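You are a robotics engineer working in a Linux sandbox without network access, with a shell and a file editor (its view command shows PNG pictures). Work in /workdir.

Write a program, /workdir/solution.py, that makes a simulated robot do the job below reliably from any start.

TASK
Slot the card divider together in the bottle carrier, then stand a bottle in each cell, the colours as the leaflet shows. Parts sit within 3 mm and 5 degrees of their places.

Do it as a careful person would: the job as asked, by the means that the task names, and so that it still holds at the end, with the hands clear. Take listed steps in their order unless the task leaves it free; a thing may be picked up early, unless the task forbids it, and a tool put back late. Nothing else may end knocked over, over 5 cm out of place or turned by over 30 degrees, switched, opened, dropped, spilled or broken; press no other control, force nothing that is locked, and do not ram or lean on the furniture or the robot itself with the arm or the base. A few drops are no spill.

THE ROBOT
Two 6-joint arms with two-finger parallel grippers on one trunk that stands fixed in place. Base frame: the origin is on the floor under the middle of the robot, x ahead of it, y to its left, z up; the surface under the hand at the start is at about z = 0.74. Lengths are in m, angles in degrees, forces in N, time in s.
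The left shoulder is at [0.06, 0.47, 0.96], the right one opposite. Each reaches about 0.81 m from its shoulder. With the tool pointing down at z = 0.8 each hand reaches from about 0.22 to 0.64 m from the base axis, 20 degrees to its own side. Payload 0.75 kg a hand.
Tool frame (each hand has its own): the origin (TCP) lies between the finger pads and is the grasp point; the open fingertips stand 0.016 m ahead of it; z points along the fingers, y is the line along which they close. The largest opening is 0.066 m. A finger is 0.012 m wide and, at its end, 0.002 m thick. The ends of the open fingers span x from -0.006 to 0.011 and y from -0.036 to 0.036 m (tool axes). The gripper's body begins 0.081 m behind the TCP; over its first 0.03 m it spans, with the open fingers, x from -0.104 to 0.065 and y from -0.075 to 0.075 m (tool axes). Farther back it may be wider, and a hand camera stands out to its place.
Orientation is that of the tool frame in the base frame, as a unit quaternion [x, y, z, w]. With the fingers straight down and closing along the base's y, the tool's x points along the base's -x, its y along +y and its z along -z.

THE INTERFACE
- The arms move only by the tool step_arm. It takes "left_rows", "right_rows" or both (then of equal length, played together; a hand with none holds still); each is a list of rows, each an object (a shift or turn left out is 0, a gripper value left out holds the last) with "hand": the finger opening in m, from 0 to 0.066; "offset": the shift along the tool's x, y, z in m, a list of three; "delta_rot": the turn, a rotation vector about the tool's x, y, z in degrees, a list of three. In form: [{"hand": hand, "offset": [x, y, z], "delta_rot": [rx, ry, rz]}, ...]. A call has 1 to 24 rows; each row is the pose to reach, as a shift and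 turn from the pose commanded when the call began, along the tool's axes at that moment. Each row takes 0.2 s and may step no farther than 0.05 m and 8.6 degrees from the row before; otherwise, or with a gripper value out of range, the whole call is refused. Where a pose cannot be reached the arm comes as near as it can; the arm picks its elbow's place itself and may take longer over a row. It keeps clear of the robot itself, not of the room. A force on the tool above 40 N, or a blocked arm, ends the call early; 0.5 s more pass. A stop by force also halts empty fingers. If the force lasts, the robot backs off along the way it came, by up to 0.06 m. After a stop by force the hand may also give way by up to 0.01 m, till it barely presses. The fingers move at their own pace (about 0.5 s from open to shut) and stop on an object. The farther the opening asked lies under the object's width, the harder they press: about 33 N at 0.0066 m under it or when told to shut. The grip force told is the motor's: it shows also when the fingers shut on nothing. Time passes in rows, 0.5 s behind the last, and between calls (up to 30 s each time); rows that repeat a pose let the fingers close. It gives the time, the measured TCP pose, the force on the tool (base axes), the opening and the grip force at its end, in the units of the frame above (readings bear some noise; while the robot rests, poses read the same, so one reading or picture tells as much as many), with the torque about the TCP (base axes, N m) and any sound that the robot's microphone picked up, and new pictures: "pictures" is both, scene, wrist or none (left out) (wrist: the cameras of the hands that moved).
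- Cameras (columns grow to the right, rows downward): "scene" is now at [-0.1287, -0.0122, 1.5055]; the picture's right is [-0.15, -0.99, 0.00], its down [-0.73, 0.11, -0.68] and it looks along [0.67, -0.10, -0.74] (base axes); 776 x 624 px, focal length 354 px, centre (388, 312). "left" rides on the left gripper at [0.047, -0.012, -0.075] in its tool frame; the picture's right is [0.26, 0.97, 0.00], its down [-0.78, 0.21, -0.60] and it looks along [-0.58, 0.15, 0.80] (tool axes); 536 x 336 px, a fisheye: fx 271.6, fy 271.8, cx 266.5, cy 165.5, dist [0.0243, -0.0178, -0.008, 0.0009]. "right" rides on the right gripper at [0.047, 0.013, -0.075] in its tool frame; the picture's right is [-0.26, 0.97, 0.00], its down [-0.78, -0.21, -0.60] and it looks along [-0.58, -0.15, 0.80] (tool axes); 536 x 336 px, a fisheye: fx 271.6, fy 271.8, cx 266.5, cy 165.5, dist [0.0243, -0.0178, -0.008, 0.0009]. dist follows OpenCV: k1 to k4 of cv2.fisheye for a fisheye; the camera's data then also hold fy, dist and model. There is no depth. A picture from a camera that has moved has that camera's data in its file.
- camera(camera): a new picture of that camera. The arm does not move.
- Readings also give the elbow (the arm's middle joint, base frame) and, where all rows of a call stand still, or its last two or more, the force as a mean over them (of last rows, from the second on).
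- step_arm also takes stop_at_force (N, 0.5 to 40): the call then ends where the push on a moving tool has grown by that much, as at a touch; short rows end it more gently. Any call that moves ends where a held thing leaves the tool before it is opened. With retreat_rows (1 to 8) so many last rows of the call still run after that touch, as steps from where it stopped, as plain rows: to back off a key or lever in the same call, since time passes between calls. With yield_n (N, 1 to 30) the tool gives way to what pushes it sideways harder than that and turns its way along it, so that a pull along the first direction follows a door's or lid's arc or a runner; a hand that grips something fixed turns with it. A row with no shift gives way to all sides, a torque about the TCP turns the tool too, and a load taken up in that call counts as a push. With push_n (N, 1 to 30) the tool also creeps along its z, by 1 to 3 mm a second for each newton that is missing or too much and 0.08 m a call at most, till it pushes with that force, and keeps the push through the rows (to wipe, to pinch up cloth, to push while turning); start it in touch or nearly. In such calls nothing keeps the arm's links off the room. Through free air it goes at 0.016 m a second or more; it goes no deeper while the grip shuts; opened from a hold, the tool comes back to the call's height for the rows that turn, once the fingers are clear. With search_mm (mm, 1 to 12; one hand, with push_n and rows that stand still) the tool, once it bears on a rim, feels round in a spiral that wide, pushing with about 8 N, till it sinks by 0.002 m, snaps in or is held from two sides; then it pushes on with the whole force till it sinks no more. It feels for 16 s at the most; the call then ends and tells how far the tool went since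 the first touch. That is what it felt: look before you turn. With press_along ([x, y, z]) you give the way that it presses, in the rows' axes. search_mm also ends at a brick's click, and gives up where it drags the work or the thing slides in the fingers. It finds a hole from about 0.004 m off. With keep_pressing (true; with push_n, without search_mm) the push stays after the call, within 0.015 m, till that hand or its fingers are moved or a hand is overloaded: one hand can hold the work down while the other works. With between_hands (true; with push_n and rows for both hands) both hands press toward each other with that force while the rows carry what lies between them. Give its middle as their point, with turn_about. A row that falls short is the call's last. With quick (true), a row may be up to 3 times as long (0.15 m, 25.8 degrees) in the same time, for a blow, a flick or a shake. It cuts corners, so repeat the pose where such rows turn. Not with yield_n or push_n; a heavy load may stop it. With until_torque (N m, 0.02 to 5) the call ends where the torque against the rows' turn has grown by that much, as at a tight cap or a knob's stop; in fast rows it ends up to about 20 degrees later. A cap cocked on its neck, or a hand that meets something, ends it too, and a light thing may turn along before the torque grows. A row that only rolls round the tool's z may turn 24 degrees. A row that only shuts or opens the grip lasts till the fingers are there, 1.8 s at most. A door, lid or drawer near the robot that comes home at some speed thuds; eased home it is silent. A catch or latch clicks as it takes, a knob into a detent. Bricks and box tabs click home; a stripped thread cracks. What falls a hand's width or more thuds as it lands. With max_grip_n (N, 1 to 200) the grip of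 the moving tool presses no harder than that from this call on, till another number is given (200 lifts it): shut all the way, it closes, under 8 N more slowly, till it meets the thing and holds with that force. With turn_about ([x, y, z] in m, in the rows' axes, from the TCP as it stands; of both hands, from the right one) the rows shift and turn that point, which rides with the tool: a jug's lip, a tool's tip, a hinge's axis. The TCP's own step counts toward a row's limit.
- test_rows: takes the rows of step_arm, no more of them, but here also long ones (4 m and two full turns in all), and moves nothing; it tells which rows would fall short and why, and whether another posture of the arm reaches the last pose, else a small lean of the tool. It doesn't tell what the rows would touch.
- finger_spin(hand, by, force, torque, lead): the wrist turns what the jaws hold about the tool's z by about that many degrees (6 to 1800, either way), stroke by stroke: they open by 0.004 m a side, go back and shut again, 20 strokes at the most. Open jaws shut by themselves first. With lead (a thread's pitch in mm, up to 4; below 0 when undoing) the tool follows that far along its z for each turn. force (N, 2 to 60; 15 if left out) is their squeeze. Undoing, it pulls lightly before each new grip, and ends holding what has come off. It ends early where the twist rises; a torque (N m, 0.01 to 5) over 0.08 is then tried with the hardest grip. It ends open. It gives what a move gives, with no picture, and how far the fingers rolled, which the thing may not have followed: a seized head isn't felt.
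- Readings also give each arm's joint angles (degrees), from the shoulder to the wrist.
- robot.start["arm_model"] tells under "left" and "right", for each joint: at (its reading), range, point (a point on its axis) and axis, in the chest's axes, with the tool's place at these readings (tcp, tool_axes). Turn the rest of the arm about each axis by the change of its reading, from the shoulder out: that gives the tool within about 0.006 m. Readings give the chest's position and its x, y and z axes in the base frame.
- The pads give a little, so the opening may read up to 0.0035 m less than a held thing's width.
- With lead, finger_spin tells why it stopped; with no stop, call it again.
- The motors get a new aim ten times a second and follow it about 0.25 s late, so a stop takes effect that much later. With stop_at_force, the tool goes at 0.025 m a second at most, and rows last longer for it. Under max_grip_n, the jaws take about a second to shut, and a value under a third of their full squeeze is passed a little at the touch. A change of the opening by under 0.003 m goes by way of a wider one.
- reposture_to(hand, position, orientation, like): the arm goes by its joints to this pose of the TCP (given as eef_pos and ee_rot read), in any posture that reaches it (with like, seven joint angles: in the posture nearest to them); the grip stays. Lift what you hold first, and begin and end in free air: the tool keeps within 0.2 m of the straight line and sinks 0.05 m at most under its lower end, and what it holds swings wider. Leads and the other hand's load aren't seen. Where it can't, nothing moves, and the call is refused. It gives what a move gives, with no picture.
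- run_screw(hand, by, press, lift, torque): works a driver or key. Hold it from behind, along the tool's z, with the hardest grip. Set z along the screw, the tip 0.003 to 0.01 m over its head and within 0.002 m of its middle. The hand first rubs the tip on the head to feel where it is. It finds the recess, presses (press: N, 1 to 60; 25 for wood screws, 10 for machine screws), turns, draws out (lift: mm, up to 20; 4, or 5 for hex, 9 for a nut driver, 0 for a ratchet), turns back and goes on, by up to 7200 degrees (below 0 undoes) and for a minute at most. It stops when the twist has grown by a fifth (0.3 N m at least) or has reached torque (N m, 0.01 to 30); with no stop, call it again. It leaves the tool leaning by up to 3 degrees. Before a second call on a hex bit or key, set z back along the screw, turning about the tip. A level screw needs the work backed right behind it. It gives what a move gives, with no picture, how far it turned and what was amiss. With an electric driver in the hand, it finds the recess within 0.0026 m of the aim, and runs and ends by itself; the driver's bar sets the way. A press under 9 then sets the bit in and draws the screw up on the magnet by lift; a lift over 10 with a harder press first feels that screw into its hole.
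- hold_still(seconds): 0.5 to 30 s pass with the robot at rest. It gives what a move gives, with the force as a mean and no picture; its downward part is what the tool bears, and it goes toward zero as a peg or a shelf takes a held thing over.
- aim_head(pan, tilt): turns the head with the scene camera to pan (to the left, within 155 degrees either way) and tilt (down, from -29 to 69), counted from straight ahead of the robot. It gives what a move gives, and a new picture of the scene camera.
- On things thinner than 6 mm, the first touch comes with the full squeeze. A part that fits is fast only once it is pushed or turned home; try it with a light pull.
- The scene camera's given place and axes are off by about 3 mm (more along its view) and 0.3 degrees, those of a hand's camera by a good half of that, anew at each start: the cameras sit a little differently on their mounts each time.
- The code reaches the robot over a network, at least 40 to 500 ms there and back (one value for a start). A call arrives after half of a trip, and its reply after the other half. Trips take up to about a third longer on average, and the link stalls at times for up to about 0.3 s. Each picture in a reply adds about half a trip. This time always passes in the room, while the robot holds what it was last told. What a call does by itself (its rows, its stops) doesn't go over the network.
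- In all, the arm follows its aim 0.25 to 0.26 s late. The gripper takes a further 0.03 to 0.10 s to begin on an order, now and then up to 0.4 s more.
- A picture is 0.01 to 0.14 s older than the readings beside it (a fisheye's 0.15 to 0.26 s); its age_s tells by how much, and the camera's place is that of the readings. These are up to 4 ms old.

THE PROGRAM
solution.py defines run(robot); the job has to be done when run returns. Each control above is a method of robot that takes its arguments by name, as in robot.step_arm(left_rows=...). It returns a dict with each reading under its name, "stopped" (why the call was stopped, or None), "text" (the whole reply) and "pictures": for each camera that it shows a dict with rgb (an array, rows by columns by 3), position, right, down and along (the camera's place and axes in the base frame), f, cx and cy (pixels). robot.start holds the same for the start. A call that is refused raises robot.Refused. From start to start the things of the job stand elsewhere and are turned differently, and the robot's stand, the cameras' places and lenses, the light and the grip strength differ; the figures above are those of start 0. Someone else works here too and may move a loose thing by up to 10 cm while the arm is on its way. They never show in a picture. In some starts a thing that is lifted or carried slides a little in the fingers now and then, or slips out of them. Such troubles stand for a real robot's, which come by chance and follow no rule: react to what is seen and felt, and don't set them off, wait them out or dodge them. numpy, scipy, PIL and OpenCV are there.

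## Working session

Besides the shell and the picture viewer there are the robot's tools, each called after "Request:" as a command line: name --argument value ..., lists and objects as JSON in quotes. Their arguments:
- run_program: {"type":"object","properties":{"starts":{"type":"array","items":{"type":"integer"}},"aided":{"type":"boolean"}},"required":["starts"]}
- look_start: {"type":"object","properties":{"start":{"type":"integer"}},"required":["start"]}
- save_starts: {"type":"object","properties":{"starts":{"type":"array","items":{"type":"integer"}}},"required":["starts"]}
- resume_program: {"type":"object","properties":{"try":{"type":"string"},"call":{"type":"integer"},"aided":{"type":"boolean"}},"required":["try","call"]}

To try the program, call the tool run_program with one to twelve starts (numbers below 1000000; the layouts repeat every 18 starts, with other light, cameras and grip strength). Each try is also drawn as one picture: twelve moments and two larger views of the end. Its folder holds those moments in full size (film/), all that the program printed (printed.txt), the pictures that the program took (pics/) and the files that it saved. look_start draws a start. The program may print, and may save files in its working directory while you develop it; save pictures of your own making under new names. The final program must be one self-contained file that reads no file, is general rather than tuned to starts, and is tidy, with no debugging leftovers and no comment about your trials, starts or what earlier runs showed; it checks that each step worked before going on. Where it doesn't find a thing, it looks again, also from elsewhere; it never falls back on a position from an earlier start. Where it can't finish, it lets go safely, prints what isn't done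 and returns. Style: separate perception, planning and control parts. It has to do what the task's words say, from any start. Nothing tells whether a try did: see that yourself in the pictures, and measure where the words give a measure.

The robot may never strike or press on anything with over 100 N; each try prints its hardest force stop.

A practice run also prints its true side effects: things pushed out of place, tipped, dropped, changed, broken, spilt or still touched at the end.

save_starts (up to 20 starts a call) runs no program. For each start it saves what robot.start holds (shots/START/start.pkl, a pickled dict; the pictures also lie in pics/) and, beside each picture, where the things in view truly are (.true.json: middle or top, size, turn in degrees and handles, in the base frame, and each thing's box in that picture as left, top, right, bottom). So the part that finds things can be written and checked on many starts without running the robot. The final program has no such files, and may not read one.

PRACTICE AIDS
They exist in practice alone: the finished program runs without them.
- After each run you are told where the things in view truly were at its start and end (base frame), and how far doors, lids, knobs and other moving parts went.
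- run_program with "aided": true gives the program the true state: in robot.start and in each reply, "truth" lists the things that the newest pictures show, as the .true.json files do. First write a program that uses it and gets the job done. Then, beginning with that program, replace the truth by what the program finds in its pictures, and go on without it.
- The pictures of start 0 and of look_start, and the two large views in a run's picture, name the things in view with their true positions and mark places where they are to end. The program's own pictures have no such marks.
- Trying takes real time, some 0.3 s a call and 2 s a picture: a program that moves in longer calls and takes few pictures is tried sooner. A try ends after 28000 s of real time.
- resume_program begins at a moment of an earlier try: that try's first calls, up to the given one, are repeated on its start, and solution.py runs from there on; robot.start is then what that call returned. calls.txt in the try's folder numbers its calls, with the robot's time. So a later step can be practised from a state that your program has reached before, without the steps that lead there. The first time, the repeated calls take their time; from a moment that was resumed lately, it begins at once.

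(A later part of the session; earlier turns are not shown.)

View /workdir/dev/a.png

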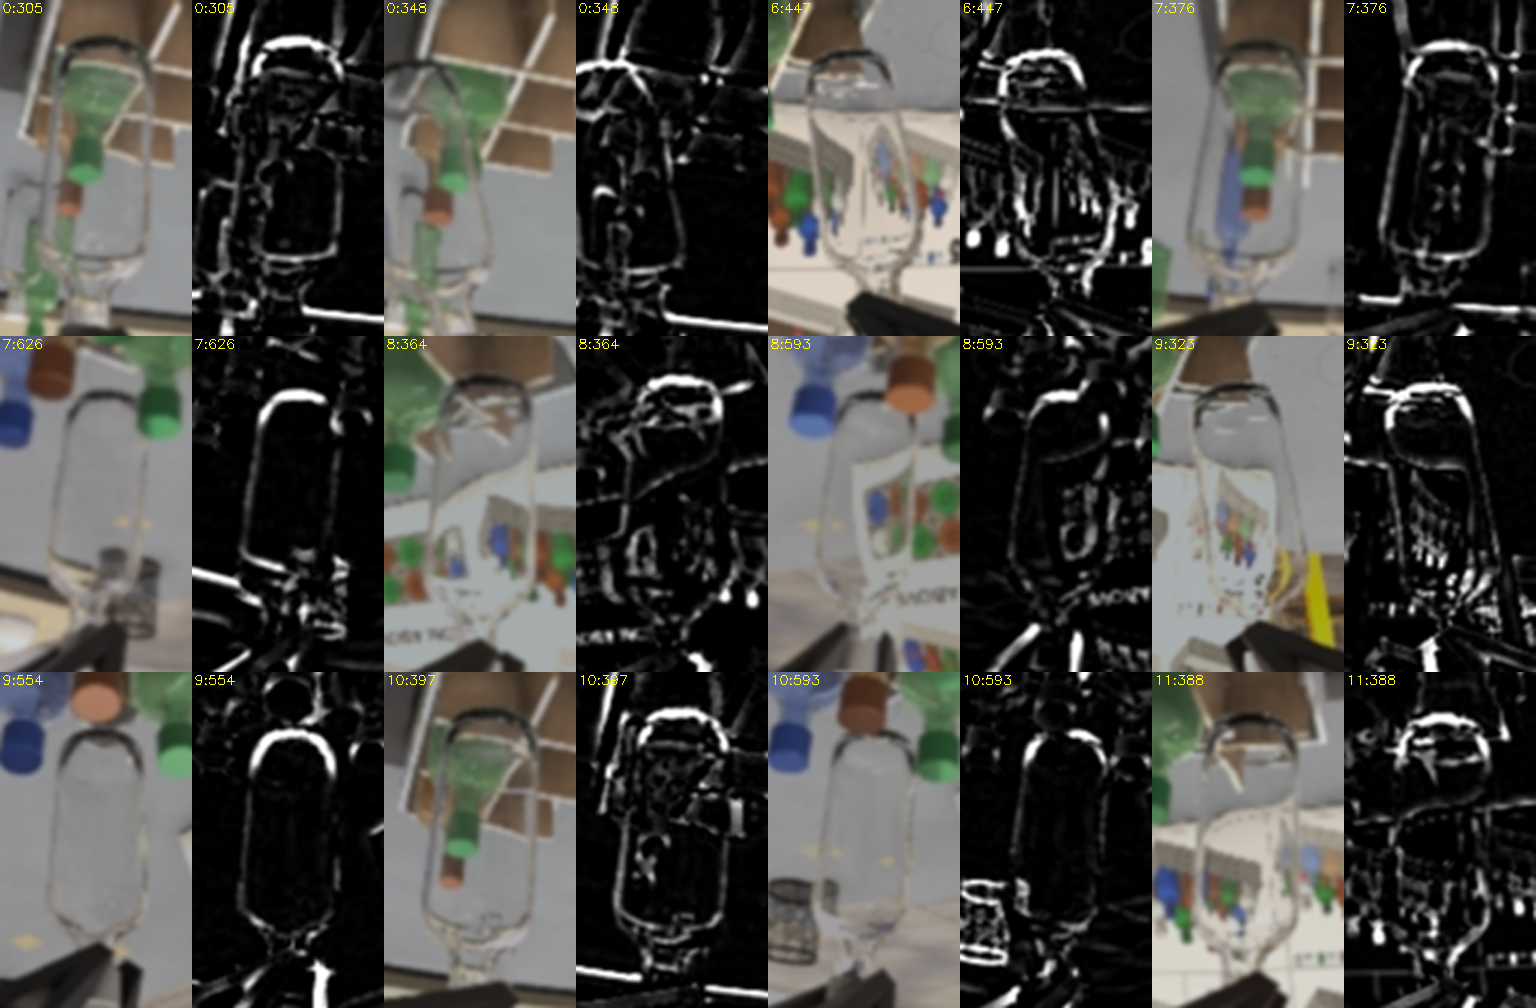

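```bash
cd /workdir && wc -l src/*.py && cat src/a_geometry.py src/b_shapes.py src/c_fit.py
```

```text
  237 src/a_geometry.py
   65 src/b_shapes.py
  373 src/c_fit.py
  276 src/d_survey.py
  391 src/e_plan.py
  135 src/f_arm.py
  274 src/g_skills.py
  161 src/h_job.py
 1912 total
"""Slot the card divider into the bottle carrier and fill its cells as the leaflet shows.

Parts: geometry (frames, sizes, the arms' kinematics), perception (contour fits, the survey of the table, the leaflet),
planning (clearance, grasps, paths) and control (arm motion, skills, the job).
Lengths are in metres, angles in radians; a pose is a 4 x 4 matrix, a twist is [shift, rotation vector].
"""
import itertools
from collections import Counter
from dataclasses import dataclass, replace

import cv2
import numpy as np
from scipy.ndimage import map_coordinates, maximum_filter
from scipy.spatial import KDTree
from scipy.spatial.transform import Rotation, Slerp

# ======================================================================================================================
# Geometry
# ======================================================================================================================

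MM = 0.001
DEG = np.pi / 180
X, Y, Z = np.eye(3)
SIDES = ("left", "right")

TABLE = 0.74
# A thing's frame is at the middle of its foot, x along its length, z up.
SIZE = {
    "carrier": np.array([0.205, 0.105, 0.055]),
    "mat": np.array([0.2596, 0.1596, 0.002]),
    "long": np.array([0.196, 0.003, 0.082]),
    "short": np.array([0.096, 0.003, 0.082]),
    "stand": np.array([0.040, 0.028, 0.018]),
    "bottle": np.array([0.042, 0.042, 0.138]),
    "leaflet": np.array([0.420, 0.002, 0.297]),
}
STRIPS = ("long", "short")
WALL = 0.004
FLOOR = 0.004
PITCH = 0.05
PLACE_TOLERANCE, LEAN_TOLERANCE = 3 * MM, 4 * DEG
STRIP_HEIGHT = SIZE["long"][2]
BOTTLE_RADIUS, BOTTLE_HEIGHT, CAP_RADIUS = 0.021, 0.138, 0.010
BOTTLE_PROFILE = [(0.019, 0.0), (0.021, 0.002), (0.021, 0.088), (0.0165, 0.099), (0.008, 0.107)]


def unit(v):
    return v / (np.linalg.norm(v, axis=-1, keepdims=True) + 1e-12)


def rot(axis, angle):
    """Rotation matrix (or a stack of them) about a unit axis."""
    k = np.cross(np.eye(3), axis)
    angle = np.asarray(angle, float)[..., None, None]
    return np.eye(3) + np.sin(angle) * k + (1 - np.cos(angle)) * (k @ k)


def pose(position=(0, 0, 0), rotation=np.eye(3)):
    position = np.asarray(position, float)
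    T = np.zeros(np.broadcast_shapes(position.shape[:-1], rotation.shape[:-2]) + (4, 4))
    T[..., :3, :3], T[..., :3, 3], T[..., 3, 3] = rotation, position, 1
    return T


def on_table(x, y, yaw=0.0, height=0.0):
    return pose([x, y, TABLE + height], rot(Z, yaw))


def inverse(T):
    return np.linalg.inv(T)


def carry(T, points):
    """Points given in the frame T, in the frame that T is given in."""
    return np.asarray(points, float) @ T[:3, :3].T + T[:3, 3]


def shifted(T, shift):
    return pose(shift) @ T


def twisted(T, twist, pivot):
    """The pose turned about the pivot and shifted."""
    R = Rotation.from_rotvec(twist[3:]).as_matrix()
    return pose(pivot - R @ pivot + twist[:3], R) @ T


def twist_between(A, B, pivot):
    """The twist about the pivot that takes pose A to pose B."""
    D = B @ inverse(A)
    return np.r_[carry(D, pivot) - pivot, Rotation.from_matrix(D[:3, :3]).as_rotvec()]


def repivot(old, new):
    """Matrix that turns a twist about one pivot into the same motion about another."""
    M = np.eye(6)
    M[:3, 3:] = np.cross(np.asarray(new) - old, np.eye(3))
    return M


def line(A, B, steps):
    """Poses from A (left out) straight to B."""
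    twist = twist_between(A, B, A[:3, 3])
    return np.array([twisted(A, twist * (k + 1) / steps, A[:3, 3]) for k in range(steps)])


def heading(v):
    return np.arctan2(v[..., 1], v[..., 0])


def lean(T):
    return np.arccos(np.clip(T[2, 2], -1, 1))


def flat_distance(A, B):
    return np.linalg.norm(A[:2, 3] - B[:2, 3])


def tool_rotation(azimuth, tilt, roll=np.pi):
    """Fingers tilted from straight down toward the azimuth; at a roll of pi the hand's camera is on top."""
    return rot(Z, azimuth) @ rot(Y, np.pi - np.asarray(tilt)) @ rot(Z, roll)


HALF_TURN = pose(rotation=rot(Z, np.pi))


class Chain:
    """Kinematics of one arm, both as its motors read and as it truly stands.

    `errors` holds six joint offsets, six sags per N m of gravity torque, a shift of the whole arm, and the twist of
    the hand's camera on its mount. `slack` is what these left unexplained in the last picture.
    """

    UPPER_ARM = np.array([0.05955, 0.0, 0.3])
    FOREARM = 0.3
    HAND = 0.1997
    ERROR_SPREAD = np.r_[np.array([2, 1.5, 2, 3.5, 3, 4, 0.01, 0.1, 0.3, 0.3, 0.3, 0.3]) * DEG,
                         [8 * MM] * 3, [1.3 * MM] * 3, [0.2 * DEG] * 3]

    def __init__(self, side, start):
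        model = start["arm_model"][side]
        limits = np.delete(model["range"], 2, axis=0) * DEG
        self.side = side
        self.signs = np.array([-1, 1, 1, -1, 1, -1]) if model["axis"][0][2] < 0 else np.ones(6)
        self.low, self.high = limits.T
        self.shoulder = np.array(model["point"][1]) + np.round(start["chest position"], 3)
        self.errors = np.zeros(len(self.ERROR_SPREAD))
        self.slack = np.eye(4)

    def links(self, q):
        """Elbow, wrist and the rotations of the six links."""
        rotations = [rot(Z, q[..., 0])]
        for k, axis in enumerate((Y, Y, Z, Y, Z), 1):
            rotations.append(rotations[-1] @ rot(axis, q[..., k]))
        elbow = self.shoulder + rotations[1] @ self.UPPER_ARM
        return elbow, elbow + rotations[2][..., 2] * self.FOREARM, rotations

    def read_pose(self, q):
        _, wrist, rotations = self.links(q)
        return pose(wrist + rotations[5][..., 2] * self.HAND, rotations[5])

    def gravity(self, q):
        """Torque of the arm's weight about each joint."""
        elbow, wrist, R = self.links(q)
        weights = [(1, 7.8, self.shoulder + R[1] @ [0.02, 0, 0.21]), (2, 2.9, elbow + R[2] @ [0, 0, 0.105]),
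                   (3, 3.9, elbow + R[2] @ [0, 0, 0.25]), (4, 1.1, wrist + R[4] @ [0, 0, 0.047]),
                   (5, 5.9, wrist + R[5] @ [-0.024, 0, 0.11])]
        origins = [self.shoulder, self.shoulder, elbow, wrist, wrist, wrist]
        axes = [R[k][..., column] for k, column in enumerate((2, 1, 1, 2, 1, 2))]
        torque = np.zeros(q.shape)
        for joint, (link, weight, centre) in itertools.product(range(1, 6), weights):
            if link >= joint:
                arm, axis = centre - origins[joint], axes[joint]
                torque[..., joint] += weight * (arm[..., 0] * axis[..., 1] - arm[..., 1] * axis[..., 0])
        return torque

    def true_joints(self, q, errors=None):
        errors = self.errors if errors is None else errors
        return q + errors[..., :6] + errors[..., 6:12] * self.gravity(q)

    def modelled_pose(self, q, errors):
        return shifted(self.read_pose(self.true_joints(q, errors)), errors[..., 12:15])

    def true_pose(self, q):
        return self.modelled_pose(q, self.errors) @ self.slack

    def wrist_offset(self, T):
        """From the shoulder to the wrist for a true tool pose."""
        return T[..., :3, 3] - T[..., :3, 2] * self.HAND - self.errors[12:15] - self.shoulder

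    def solve(self, T):
        """Joint readings at which the tool truly has the pose T (elbow up); NaN beyond reach."""
        T = T @ inverse(self.slack)
        wrist = self.wrist_offset(T)
        span, upper = np.linalg.norm(wrist, axis=-1), np.linalg.norm(self.UPPER_ARM)
        crank = np.arctan2(self.UPPER_ARM[0], self.UPPER_ARM[2])
        with np.errstate(invalid="ignore"):
            elbow = np.arccos((span ** 2 - upper ** 2 - self.FOREARM ** 2) / (2 * upper * self.FOREARM)) + crank
            rise = np.arccos((span ** 2 + upper ** 2 - self.FOREARM ** 2) / (2 * upper * span))
        shoulder = np.arccos(wrist[..., 2] / span) - rise - crank
        M = np.swapaxes(rot(Z, heading(wrist)) @ rot(Y, shoulder + elbow), -1, -2) @ T[..., :3, :3]
        true = np.stack([heading(wrist), shoulder, elbow, np.arctan2(M[..., 1, 2], M[..., 0, 2]),
                         np.arccos(np.clip(M[..., 2, 2], -1, 1)), np.arctan2(M[..., 2, 1], -M[..., 2, 0])], -1)
        q = true - self.errors[:6]
        return q - self.errors[6:12] * self.gravity(q)

    def divide(self, stops, shift, turn):
        """Joint angles from the first stop (left out) through the others, no step moving the tool by more."""
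        path = []
        for a, b in zip(stops, stops[1:]):
            steps, excess = 0, np.inf
            while excess > 1:
                steps = max(steps + 1, int(steps * min(excess, 100)))
                q = np.linspace(a, b, steps + 1)
                T = self.read_pose(q)
                D = inverse(T[:-1]) @ T[1:]
                excess = max(np.linalg.norm(D[:, :3, 3], axis=1).max() / shift, np.abs(b - a).max() / steps / 2 / turn,
                             Rotation.from_matrix(D[:, :3, :3]).magnitude().max() / turn)
            path.extend(q[1:])

    def jacobian(self, q):
        """Twist of the tool about its TCP for each joint."""
        elbow, wrist, R = self.links(q)
        tcp = wrist + R[5][:, 2] * self.HAND
        axes = np.array([R[k][:, column] for k, column in enumerate((2, 1, 1, 2, 1, 2))])
        origins = np.array([self.shoulder, self.shoulder, elbow, wrist, wrist, wrist])
        return np.c_[np.cross(axes, tcp - origins), axes].T

    def joints_from(self, reply):
        """Joint angles that best agree with both the rounded joint readings and the read tool pose."""
        q = np.delete(reply[self.side + "_joint angles"], 2) * DEG * self.signs
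        read = pose(reply[self.side + "_eef_pos"], Rotation.from_quat(reply[self.side + "_ee_rot"]).as_matrix())
        weight = 1 / np.r_[[0.2 * MM] * 3, [0.05 * DEG] * 3]
        rows = np.r_[self.jacobian(q) * weight[:, None], np.eye(6) / (0.035 * DEG)]
        gap = twist_between(self.read_pose(q), read, read[:3, 3]) * weight
        return q + np.linalg.lstsq(rows, np.r_[gap, np.zeros(6)], rcond=None)[0]


@dataclass(eq=False)
class Thing:
    kind: str
    pose: np.ndarray
    colour: str = ""

    @property
    def name(self):
        return f"{self.colour} {self.kind}{' strip' * (self.kind in STRIPS)}".strip()

    @property
    def top(self):
        return carry(self.pose, Z * SIZE[self.kind][2])

    def solids(self):
        """Blocks that make up the thing: (pose of the middle, half sizes, rounding of the upright edges)."""
        x, y, z = SIZE[self.kind] / 2
        if self.kind == "carrier":
            blocks = [([s * (x - WALL / 2), 0, z], [WALL / 2, y, z], 0) for s in (-1, 1)]
            blocks += [([0, s * (y - WALL / 2), z], [x, WALL / 2, z], 0) for s in (-1, 1)]
        elif self.kind == "bottle":
            blocks = [([0, 0, 0.05], [x, y, 0.05], x), ([0, 0, z], [CAP_RADIUS, CAP_RADIUS, z], CAP_RADIUS)]
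        else:
            blocks = [([0, 0, z], [x, y, z], 0)]
        return [(self.pose @ pose(middle), np.array(half), rounding) for middle, half, rounding in blocks]


def mirrored(rows, axis):
    """The rows together with their mirror images."""
    rows = np.array(rows, float)
    return np.r_[rows, rows * np.where(np.arange(rows.shape[1]) == axis, -1, 1)]


# Balls (x, y, z, radius) in the tool frame that cover one shut finger and the rest of the hand.
FINGER_BALLS = mirrored([[3, 1, 12, 3.5], [5, 3, 3, 5], [8, 6, -8, 7], [11, 9, -20, 9], [14, 12, -34, 12],
                         [17, 15, -52, 16], [17, 20, -72, 18]], 0) * MM
HAND_BALLS = np.r_[mirrored(mirrored([[14, 20, -93, 22], [14, 57, -93, 22]], 0), 1),
                   [[-85, 0, -113, 30], [-45, 0, -105, 22], [52, 0, -88, 22], [0, 0, -130, 36], [0, 0, -165, 36]]] * MM


def hand_balls(opening):
    return np.r_[mirrored(FINGER_BALLS + [0, opening / 2, 0, 0], 1), HAND_BALLS]


def load_balls(kind, in_hand):
    """Balls that cover a thing which has the given pose in the tool frame."""
    if kind == "bottle":
        centres, radius = np.outer([0.018, 0.04, 0.062, 0.084], Z), BOTTLE_RADIUS + 2 * MM
    else:
        length, radius = SIZE[kind][0], 0.012
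        along = np.linspace(0.008 - length / 2, length / 2 - 0.008, round(length / 0.02))
        centres = [[x, 0, z] for x in along for z in (0.008, 0.04, 0.074)]
    return np.c_[carry(in_hand, centres), np.full(len(centres), radius)]


def arm_balls(chain, q, tool_balls):
    """Centres (for one posture or many) and radii of the tool's balls and of those along the arm's links."""
    elbow, wrist, R = chain.links(chain.true_joints(q))
    tcp = wrist + R[5][..., 2] * chain.HAND
    tool = tcp[..., None, :] + tool_balls[:, :3] @ np.swapaxes(R[5], -1, -2)
    share = np.linspace(0, 1, 7)[:-1, None]
    links = [a[..., None, :] + share * (b - a)[..., None, :] for a, b in ((wrist, elbow), (elbow, chain.shoulder))]
    return np.concatenate([tool, *links], -2) + chain.errors[12:15], np.r_[tool_balls[:, 3], np.full(12, 0.042)]


# ======================================================================================================================
# Perception: pictures and outlines
# ======================================================================================================================

COLOURS = ("clear", "green", "amber", "blue")
# Colour weights under which the inside of an outline reads higher than its outside.
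TINTS = {"bright": (0.25, 0.25, 0.25), "dark": (-0.25, -0.25, -0.25), "brown": (0.8, 0.0, -0.8),
         "green": (-0.6, 1.0, -0.4), "amber": (0.9, -0.5, -0.4), "blue": (-0.5, -0.4, 0.9)}
CONTRAST = 0.07
EDGE_NOISE = 1.5
LEAST_SUPPORT = 0.5
WORK_AREA = np.array([[0.16, -0.72], [0.92, 0.6]])
# The leaflet leans back, and its view of the filled carrier from above is at its lower right.
LEAFLET_LEAN, PLAN_MIDDLE, PLAN_PITCH = 30 * DEG, np.array([0.128, 0, 0.065]), 0.033
# Two convex pieces that cover one shut finger, in the tool frame.
FINGER_HULLS = [np.array(corners) * MM for corners in (
    [[-4, 1, 18], [6, 0, 18], [-18, 4, -42], [18, 4, -50], [-22, 30, -46], [22, 26, -46]],
    [[-19, 4, -38], [-22, 7, -78], [-20, 36, -50], [27, 10, -48], [23, 28, -50], [27, 6, -58], [31, 26, -58],
     [30, 7, -82], [14, 28, -76]])]


def frame_of(picture):
    u, _, v = np.linalg.svd(np.c_[picture["right"], picture["down"], picture["along"]])
    return pose(picture["position"], u @ v)


class Lens:
    """Projection of one camera; a hand's camera also knows its mount, and so what the fingers hide."""

    def __init__(self, picture, mount=None):
        self.shape = picture["rgb"].shape[:2]
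        self.focal = np.array([picture["f"], picture.get("fy", picture["f"])])
        self.centre = np.array([picture["cx"], picture["cy"]])
        self.fisheye = picture.get("dist")
        self.mount = mount
        self.masks = {}

    def project(self, points):
        """Pixels of points given in the camera's frame."""
        radius = np.linalg.norm(points[..., :2], axis=-1, keepdims=True) + 1e-12
< truncated lines 355-395 >
...s not None:
        centres, length = balls[0] - eye, np.linalg.norm(rays, axis=1, keepdims=True)
        along = unit(rays) @ centres.T
        miss = (centres ** 2).sum(1) - along ** 2
        blocked |= ((along > 0) & (along < length) & (miss < balls[1] ** 2)).any(1)
    return blocked


class View:
    """A picture with its camera's pose, the balls of the arms in it, and colours relative to the table's."""

    def __init__(self, rgb, lens, camera_pose, balls, opening=0.0):
        self.lens, self.pose, self.balls, self.opening = lens, camera_pose, balls, opening
        spots = np.mgrid[0.2:0.8:0.01, -0.6:0.6:0.01, TABLE:TABLE + 1].reshape(3, -1).T
        pixels = self.project(spots[self.sees(spots, [])])
        table = np.median(at_pixels(rgb, pixels) if len(pixels) else rgb.reshape(-1, 3), axis=0)
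        self.colours = cv2.GaussianBlur((rgb / np.maximum(table, 10)).astype(np.float32), (0, 0), 0.6)
        self.tints = np.einsum("tc,vuc->tvu", np.float32(list(TINTS.values())), self.colours, order="C")

    @property
    def eye(self):
        return self.pose[:3, 3]

    def project(self, points):
        return self.lens.project((points - self.eye) @ self.pose[:3, :3])

    def sees(self, points, others):
        seen = self.lens.shows(self.project(points), self.opening)
        seen[seen] = ~hidden(self.eye, points[seen], others, self.balls)
        return seen


def rectangle(x, y, z):
    return np.array([[x, y, z], [-x, y, z], [-x, -y, z], [x, -y, z]])


def ring(radius, z):
    return rot(Z, np.arange(48) * np.pi / 24) @ [radius, 0, z]


BOTTLE_BODY = np.concatenate([ring(radius, height) for radius, height in BOTTLE_PROFILE])


def patches(thing):
    """Convex patches of the thing, the top one first: corners in its own frame, tint, height up to which it counts."""
    x, y, z = SIZE[thing.kind] * [0.5, 0.5, 1]
    block = np.r_[rectangle(x, y, z), rectangle(x, y, 0)]
    if thing.kind == "mat":
        return [(block, "dark", np.inf)]
    if thing.kind == "leaflet":
        return [(block, "bright", np.inf), (PLAN_MIDDLE + rectangle(0.068, 0.035, 0)[:, [0, 2, 1]], "dark", np.inf)]
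    if thing.kind == "carrier":
        return [(rectangle(x, y, z), "bright", np.inf), (rectangle(x - WALL, y - WALL, z), "dark", np.inf)]
    if thing.kind == "bottle":
        cap, glass = ("bright", "dark") if thing.colour == "clear" else (thing.colour,) * 2
        return [(ring(CAP_RADIUS, z), cap, np.inf), (BOTTLE_BODY, glass, BOTTLE_PROFILE[-2][1])]
    return [(rectangle(x, y, z), "bright", np.inf), (block, "brown", z - MM)]


def contour(corners, eye, spacing):
    """Points and tangents along the outline of the corners as the eye sees it, clockwise and an angle apart."""
    ahead = unit(unit(corners - eye).mean(0))
    right = unit(np.cross(ahead, X if abs(ahead[0]) < 0.8 else Y))
    local = (corners - eye) @ np.c_[right, np.cross(ahead, right), ahead]
    flat = local[:, :2] / np.maximum(local[:, 2:], 1e-3)
    loop = corners[cv2.convexHull(np.float32(flat * 1000), returnPoints=False).ravel()]
    sides = np.roll(loop, -1, 0) - loop
    ends = np.cumsum(np.linalg.norm(unit(loop + sides - eye) - unit(loop - eye), axis=1))
    count = max(int(ends[-1] / spacing), 10)
    place = np.interp((np.arange(count) + 0.5) / count * ends[-1], np.r_[0, ends], np.arange(len(loop) + 1))
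    side = np.minimum(place.astype(int), len(loop) - 1)
    return loop[side] + sides[side] * (place - side)[:, None], unit(sides[side])


class Outline:
    """The visible edge points of a thing in a view, and how they move with a twist of the thing about the pivot."""

    SPACING = 4.0

    def __init__(self, view, thing, others, pivot):
        self.view, self.thing = view, thing
        eye = carry(inverse(thing.pose), view.eye)
        parts = []
        for patch, (corners, tint, ceiling) in enumerate(patches(thing)):
            points, tangents = contour(corners, eye, self.SPACING / view.lens.focal[0])
            labels = np.tile([patch, list(TINTS).index(tint)], (len(points), 1))
            part = np.c_[carry(thing.pose, points), tangents @ thing.pose[:3, :3].T, labels]
            parts.append(part[points[:, 2] < ceiling])
        # From above, clear glass shows no outline of its own.
        table = np.concatenate(parts[:1] if thing.colour == "clear" and unit(eye)[2] > 0.9 else parts)
        table = table[view.sees(table[:, :3], [other for other in others if other is not thing])]
        points, tangents = table[:, :3], table[:, 3:6]
        self.patch, self.tint = table[:, 6:].T.astype(int)
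        self.pixels = view.project(points)
        slope = np.stack([view.project(points + 1e-5 * axis) - self.pixels for axis in (X, Y, Z)], -1) / 1e-5
        self.normals = unit(np.einsum("nij,nj->ni", slope, tangents))[:, ::-1] * [1, -1]
        self.motion = np.concatenate([slope, np.cross((points - pivot)[:, None], slope)], -1)

    def edges(self, reach):
        """For each point the offset along its normal to the best edge within reach, and that edge's strength."""
        steps = np.arange(-2 * reach - 3, 2 * reach + 4) / 2
        pixels = self.pixels[:, None] + steps[:, None] * self.normals[:, None]
        where = [np.broadcast_to(self.tint[:, None], pixels.shape[:2]), pixels[..., 1], pixels[..., 0]]
        profile = map_coordinates(self.view.tints, where, order=1, mode="nearest")
        drop = (profile[:, :-4] - profile[:, 4:]) / CONTRAST
        before, here, after, steps = drop[:, :-2], drop[:, 1:-1], drop[:, 2:], steps[3:-3]
        strength = np.where((here >= before) & (here > after), np.maximum(here, 0), 0)
        best = (np.arange(len(drop)), (np.tanh(strength / 2) / (1 + (steps / reach) ** 2)).argmax(1))
        between = (before - after)[best] / np.minimum((before - 2 * here + after)[best], -1e-6) / 4
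        return steps[best[1]] + np.clip(between, -0.5, 0.5), np.clip(1.5 * strength[best] - 0.5, 0, 1)

    def match(self, twists, stride):
        """How much of the outline lies on edges after each of the twists, roughly."""
        image, part = self.view.tints, slice(None, None, stride)
        pixels = np.float32(self.pixels[part]) + np.tensordot(np.float32(twists), np.float32(self.motion[part]), (1, 2))
        levels = []
        for side in (-2, 2):
            spot = (pixels + np.float32(side * self.normals[part] + 0.5)).astype(np.int32)
            levels.append(image[self.tint[part], spot[..., 1].clip(0, image.shape[1] - 1),
                                spot[..., 0].clip(0, image.shape[2] - 1)])
        return np.tanh((levels[0] - levels[1]) / (3 * CONTRAST)).sum(1)

    def hits(self):
        """For each point, whether it lies on an edge."""
        offsets, strength = self.edges(2)
        return (np.abs(offsets) < 1.3) * strength


def coarse_search(outlines, motions):
    """The values of unit normal unknowns that best lay the outlines on edges; motions map them to twists."""
    slopes = np.concatenate([outline.motion @ motion for outline, motion in zip(outlines, motions)])
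    _, travel, axes = np.linalg.svd(slopes.reshape(-1, slopes.shape[-1]) / np.sqrt(len(slopes)), full_matrices=False)
    stride, random = len(slopes) // 140 + 1, np.random.default_rng(0)

    def merit(values):
        flat = values.reshape(-1, len(travel))
        match = sum(outline.match(flat @ motion.T, stride) for outline, motion in zip(outlines, motions))
        return (match - 0.5 * (flat ** 2).sum(1)).reshape(values.shape[:-1])

    count = int(np.clip(30 * np.prod(np.maximum(travel / 1.5, 1)), 200, 40000))
    values = 1.2 * random.normal(size=(count, len(travel)))
    values = values[np.argsort(-merit(values))[:8 + count // 800]]
    for pixels in (3, 3, 2, 2, 1, 1, 0.5):
        steps = random.normal(size=(len(values), 40, len(travel))) / np.sqrt(4 + 2 * (travel / pixels) ** 2) @ axes
        steps[:, 0] = 0
        merits = merit(values[:, None] + steps)
        values = values + steps[np.arange(len(values)), merits.argmax(1)]
    return values[merits.max(1).argmax()]


@dataclass(eq=False)
class Play:
    """How some things or views may be off together: the columns of spread are twists about the pivot, one sigma each.

    A fit leaves here what the pictures told about them, as an information matrix over those columns.
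    """
    members: list
    spread: np.ndarray
    pivot: np.ndarray
    information: np.ndarray = None


def play_in(frame, members, shift, turn):
    """Play along and about the axes of a frame."""
    sigma = np.r_[shift, turn]
    return Play(members, (np.kron(np.eye(2), frame[:3, :3]) * sigma)[:, sigma > 0], frame[:3, 3])


def sliding(thing, shift, turn=0.0, riders=()):
    """Play of a thing on the table."""
    return play_in(pose(thing.pose[:3, 3]), [thing, *riders], [shift, shift, 0], [0, 0, turn])


def fit(views, things, plays, others=()):
    """Move things and views within their play till the things' outlines lie on the pictures' edges."""
    pivot, hiders = things[0].top, list({*things, *others})
    ends = np.cumsum([play.spread.shape[1] for play in plays])
    columns = [slice(end - play.spread.shape[1], end) for play, end in zip(plays, ends)]
    motion = {node: np.zeros((6, ends[-1])) for node in [*views, *hiders, *(m for p in plays for m in p.members)]}
    for play, span in zip(plays, columns):
        for member in play.members:
            motion[member][:, span] = repivot(play.pivot, pivot) @ play.spread
    pairs = [(view, thing, motion[thing] - motion[view]) for view in views for thing in things]
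    pairs = [pair for pair in pairs if pair[2].any()]
    values = np.zeros(ends[-1])

    def advance(step):
        values[:] += step
        for play, span in zip(plays, columns):
            for member in play.members:
                member.pose = twisted(member.pose, play.spread @ step[span], play.pivot)

    for span in columns:
        own = [(Outline(view, thing, hiders, pivot), relative[:, span]) for view, thing, relative in pairs
               if relative[:, span].any() and not relative[:, span.stop:].any()]
        if sum(len(outline.pixels) for outline, _ in own) >= 10:
            advance(np.eye(len(values))[:, span] @ coarse_search(*zip(*own)))
    for reach in (5, 3, 2, 2):
        outlines = [Outline(view, thing, hiders, pivot) for view, thing, _ in pairs]
        rows = np.concatenate([np.einsum("ni,nij->nj", outline.normals, outline.motion) @ pair[2]
                               for outline, pair in zip(outlines, pairs)])
        offsets, strength = np.concatenate([outline.edges(reach) for outline in outlines], axis=1)
        step = np.zeros(len(values))
        for _ in range(5):
            weights = strength / (1 + ((offsets - rows @ step) / (0.4 * reach)) ** 2) / EDGE_NOISE ** 2
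            normal = rows.T @ (rows * weights[:, None]) + np.eye(len(values))
            step = np.linalg.solve(normal, rows.T @ (weights * offsets) - values)
        advance(step)
    for play, span in zip(plays, columns):
        play.information = inverse(inverse(normal)[span, span]) - np.eye(span.stop - span.start)


def support(views, thing, others=(), patch=None):
    """The share of the thing's visible outline that lies on edges; little that is visible counts against it."""
    outlines = [Outline(view, thing, others, thing.top) for view in views]
    hits = np.concatenate([outline.hits()[(outline.patch == patch) | (patch is None)] for outline in outlines])
    return hits.sum() / (len(hits) + 2)


def is_there(views, thing, others):
    """Whether the views show the thing where its pose says; of a bottle, the cap or the glass will do."""
    return any(support(views, thing, others, patch) > LEAST_SUPPORT
               for patch in ((0, 1) if thing.kind == "bottle" else (None,)))


def locate(views, things, plays, others, sought):
    """Fit, if need be once more with wider play. Whether the sought things were found; if not, nothing is moved."""
    before = {member: member.pose for play in plays for member in play.members}
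    for widening in (1, 3):
        for play in plays:
            play.spread = play.spread * widening
        fit(views, things, plays, others)
        if all(is_there(views, thing, others) for thing in sought):
            return True
        for member, T in before.items():
            member.pose = T
    return False


class Calibration:
    """Learns an arm's errors from pictures in which its camera's pose was found."""

    SCATTER = np.diag(np.r_[[0.8 * MM] * 3, [0.15 * DEG] * 3] ** 2)

    def __init__(self, chain, q, picture):
        self.chain = chain
        self.given_mount = inverse(chain.read_pose(q)) @ frame_of(picture)
        self.lens = Lens(picture, self.given_mount)
        self.covariance = np.diag(chain.ERROR_SPREAD ** 2)
        self.sightings = []

    def mount(self, errors):
        return self.given_mount @ pose(errors[..., 15:18], Rotation.from_rotvec(errors[..., 18:21]).as_matrix())

    def camera_pose(self, q, errors):
        return self.chain.modelled_pose(q, errors) @ self.mount(errors)

    def slopes(self, q, pivot):
        """The camera's pose, and its twist about the pivot for each error."""
        errors = self.chain.errors
        T = self.camera_pose(q, errors)
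        D = self.camera_pose(q, errors + 1e-6 * np.eye(len(errors))) @ inverse(T) - np.eye(4)
        return T, np.c_[D[:, :3] @ np.r_[pivot, 1], D[:, 2, 1], D[:, 0, 2], D[:, 1, 0]].T / 1e-6

    def play(self, q, members):
        pivot = self.chain.true_pose(q)[:3, 3]
        slopes = self.slopes(q, pivot)[1]
        return Play(members, np.linalg.cholesky(slopes @ self.covariance @ slopes.T + self.SCATTER), pivot)

    def learn(self, q, expected, seen, play):
        """Add a sighting and estimate the errors anew from all of them."""
        unspread = inverse(play.spread)
        values = unspread @ twist_between(expected, seen, play.pivot)
        information = unspread.T @ play.information @ unspread
        damping = inverse(np.eye(6) + information @ self.SCATTER)
        self.sightings.append((q, seen, play.pivot, damping @ information, damping @ unspread.T @ values))
        for _ in range(2):
            normal = np.diag(self.chain.ERROR_SPREAD ** -2.0)
            pull = -normal @ self.chain.errors
            for joints, camera, pivot, weight, held_back in self.sightings:
                T, slopes = self.slopes(joints, pivot)
                normal += slopes.T @ weight @ slopes
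                pull += slopes.T @ (weight @ twist_between(T, camera, pivot) + held_back)
            self.covariance = inverse(normal)
            self.chain.errors += self.covariance @ pull
        self.lens.mount, self.lens.masks = self.mount(self.chain.errors), {}

    def pin(self, q, seen):
        """Make the arm's pose agree with where its camera was seen to be."""
        self.chain.slack = inverse(self.chain.modelled_pose(q, self.chain.errors)) @ seen @ inverse(
            self.mount(self.chain.errors))
```

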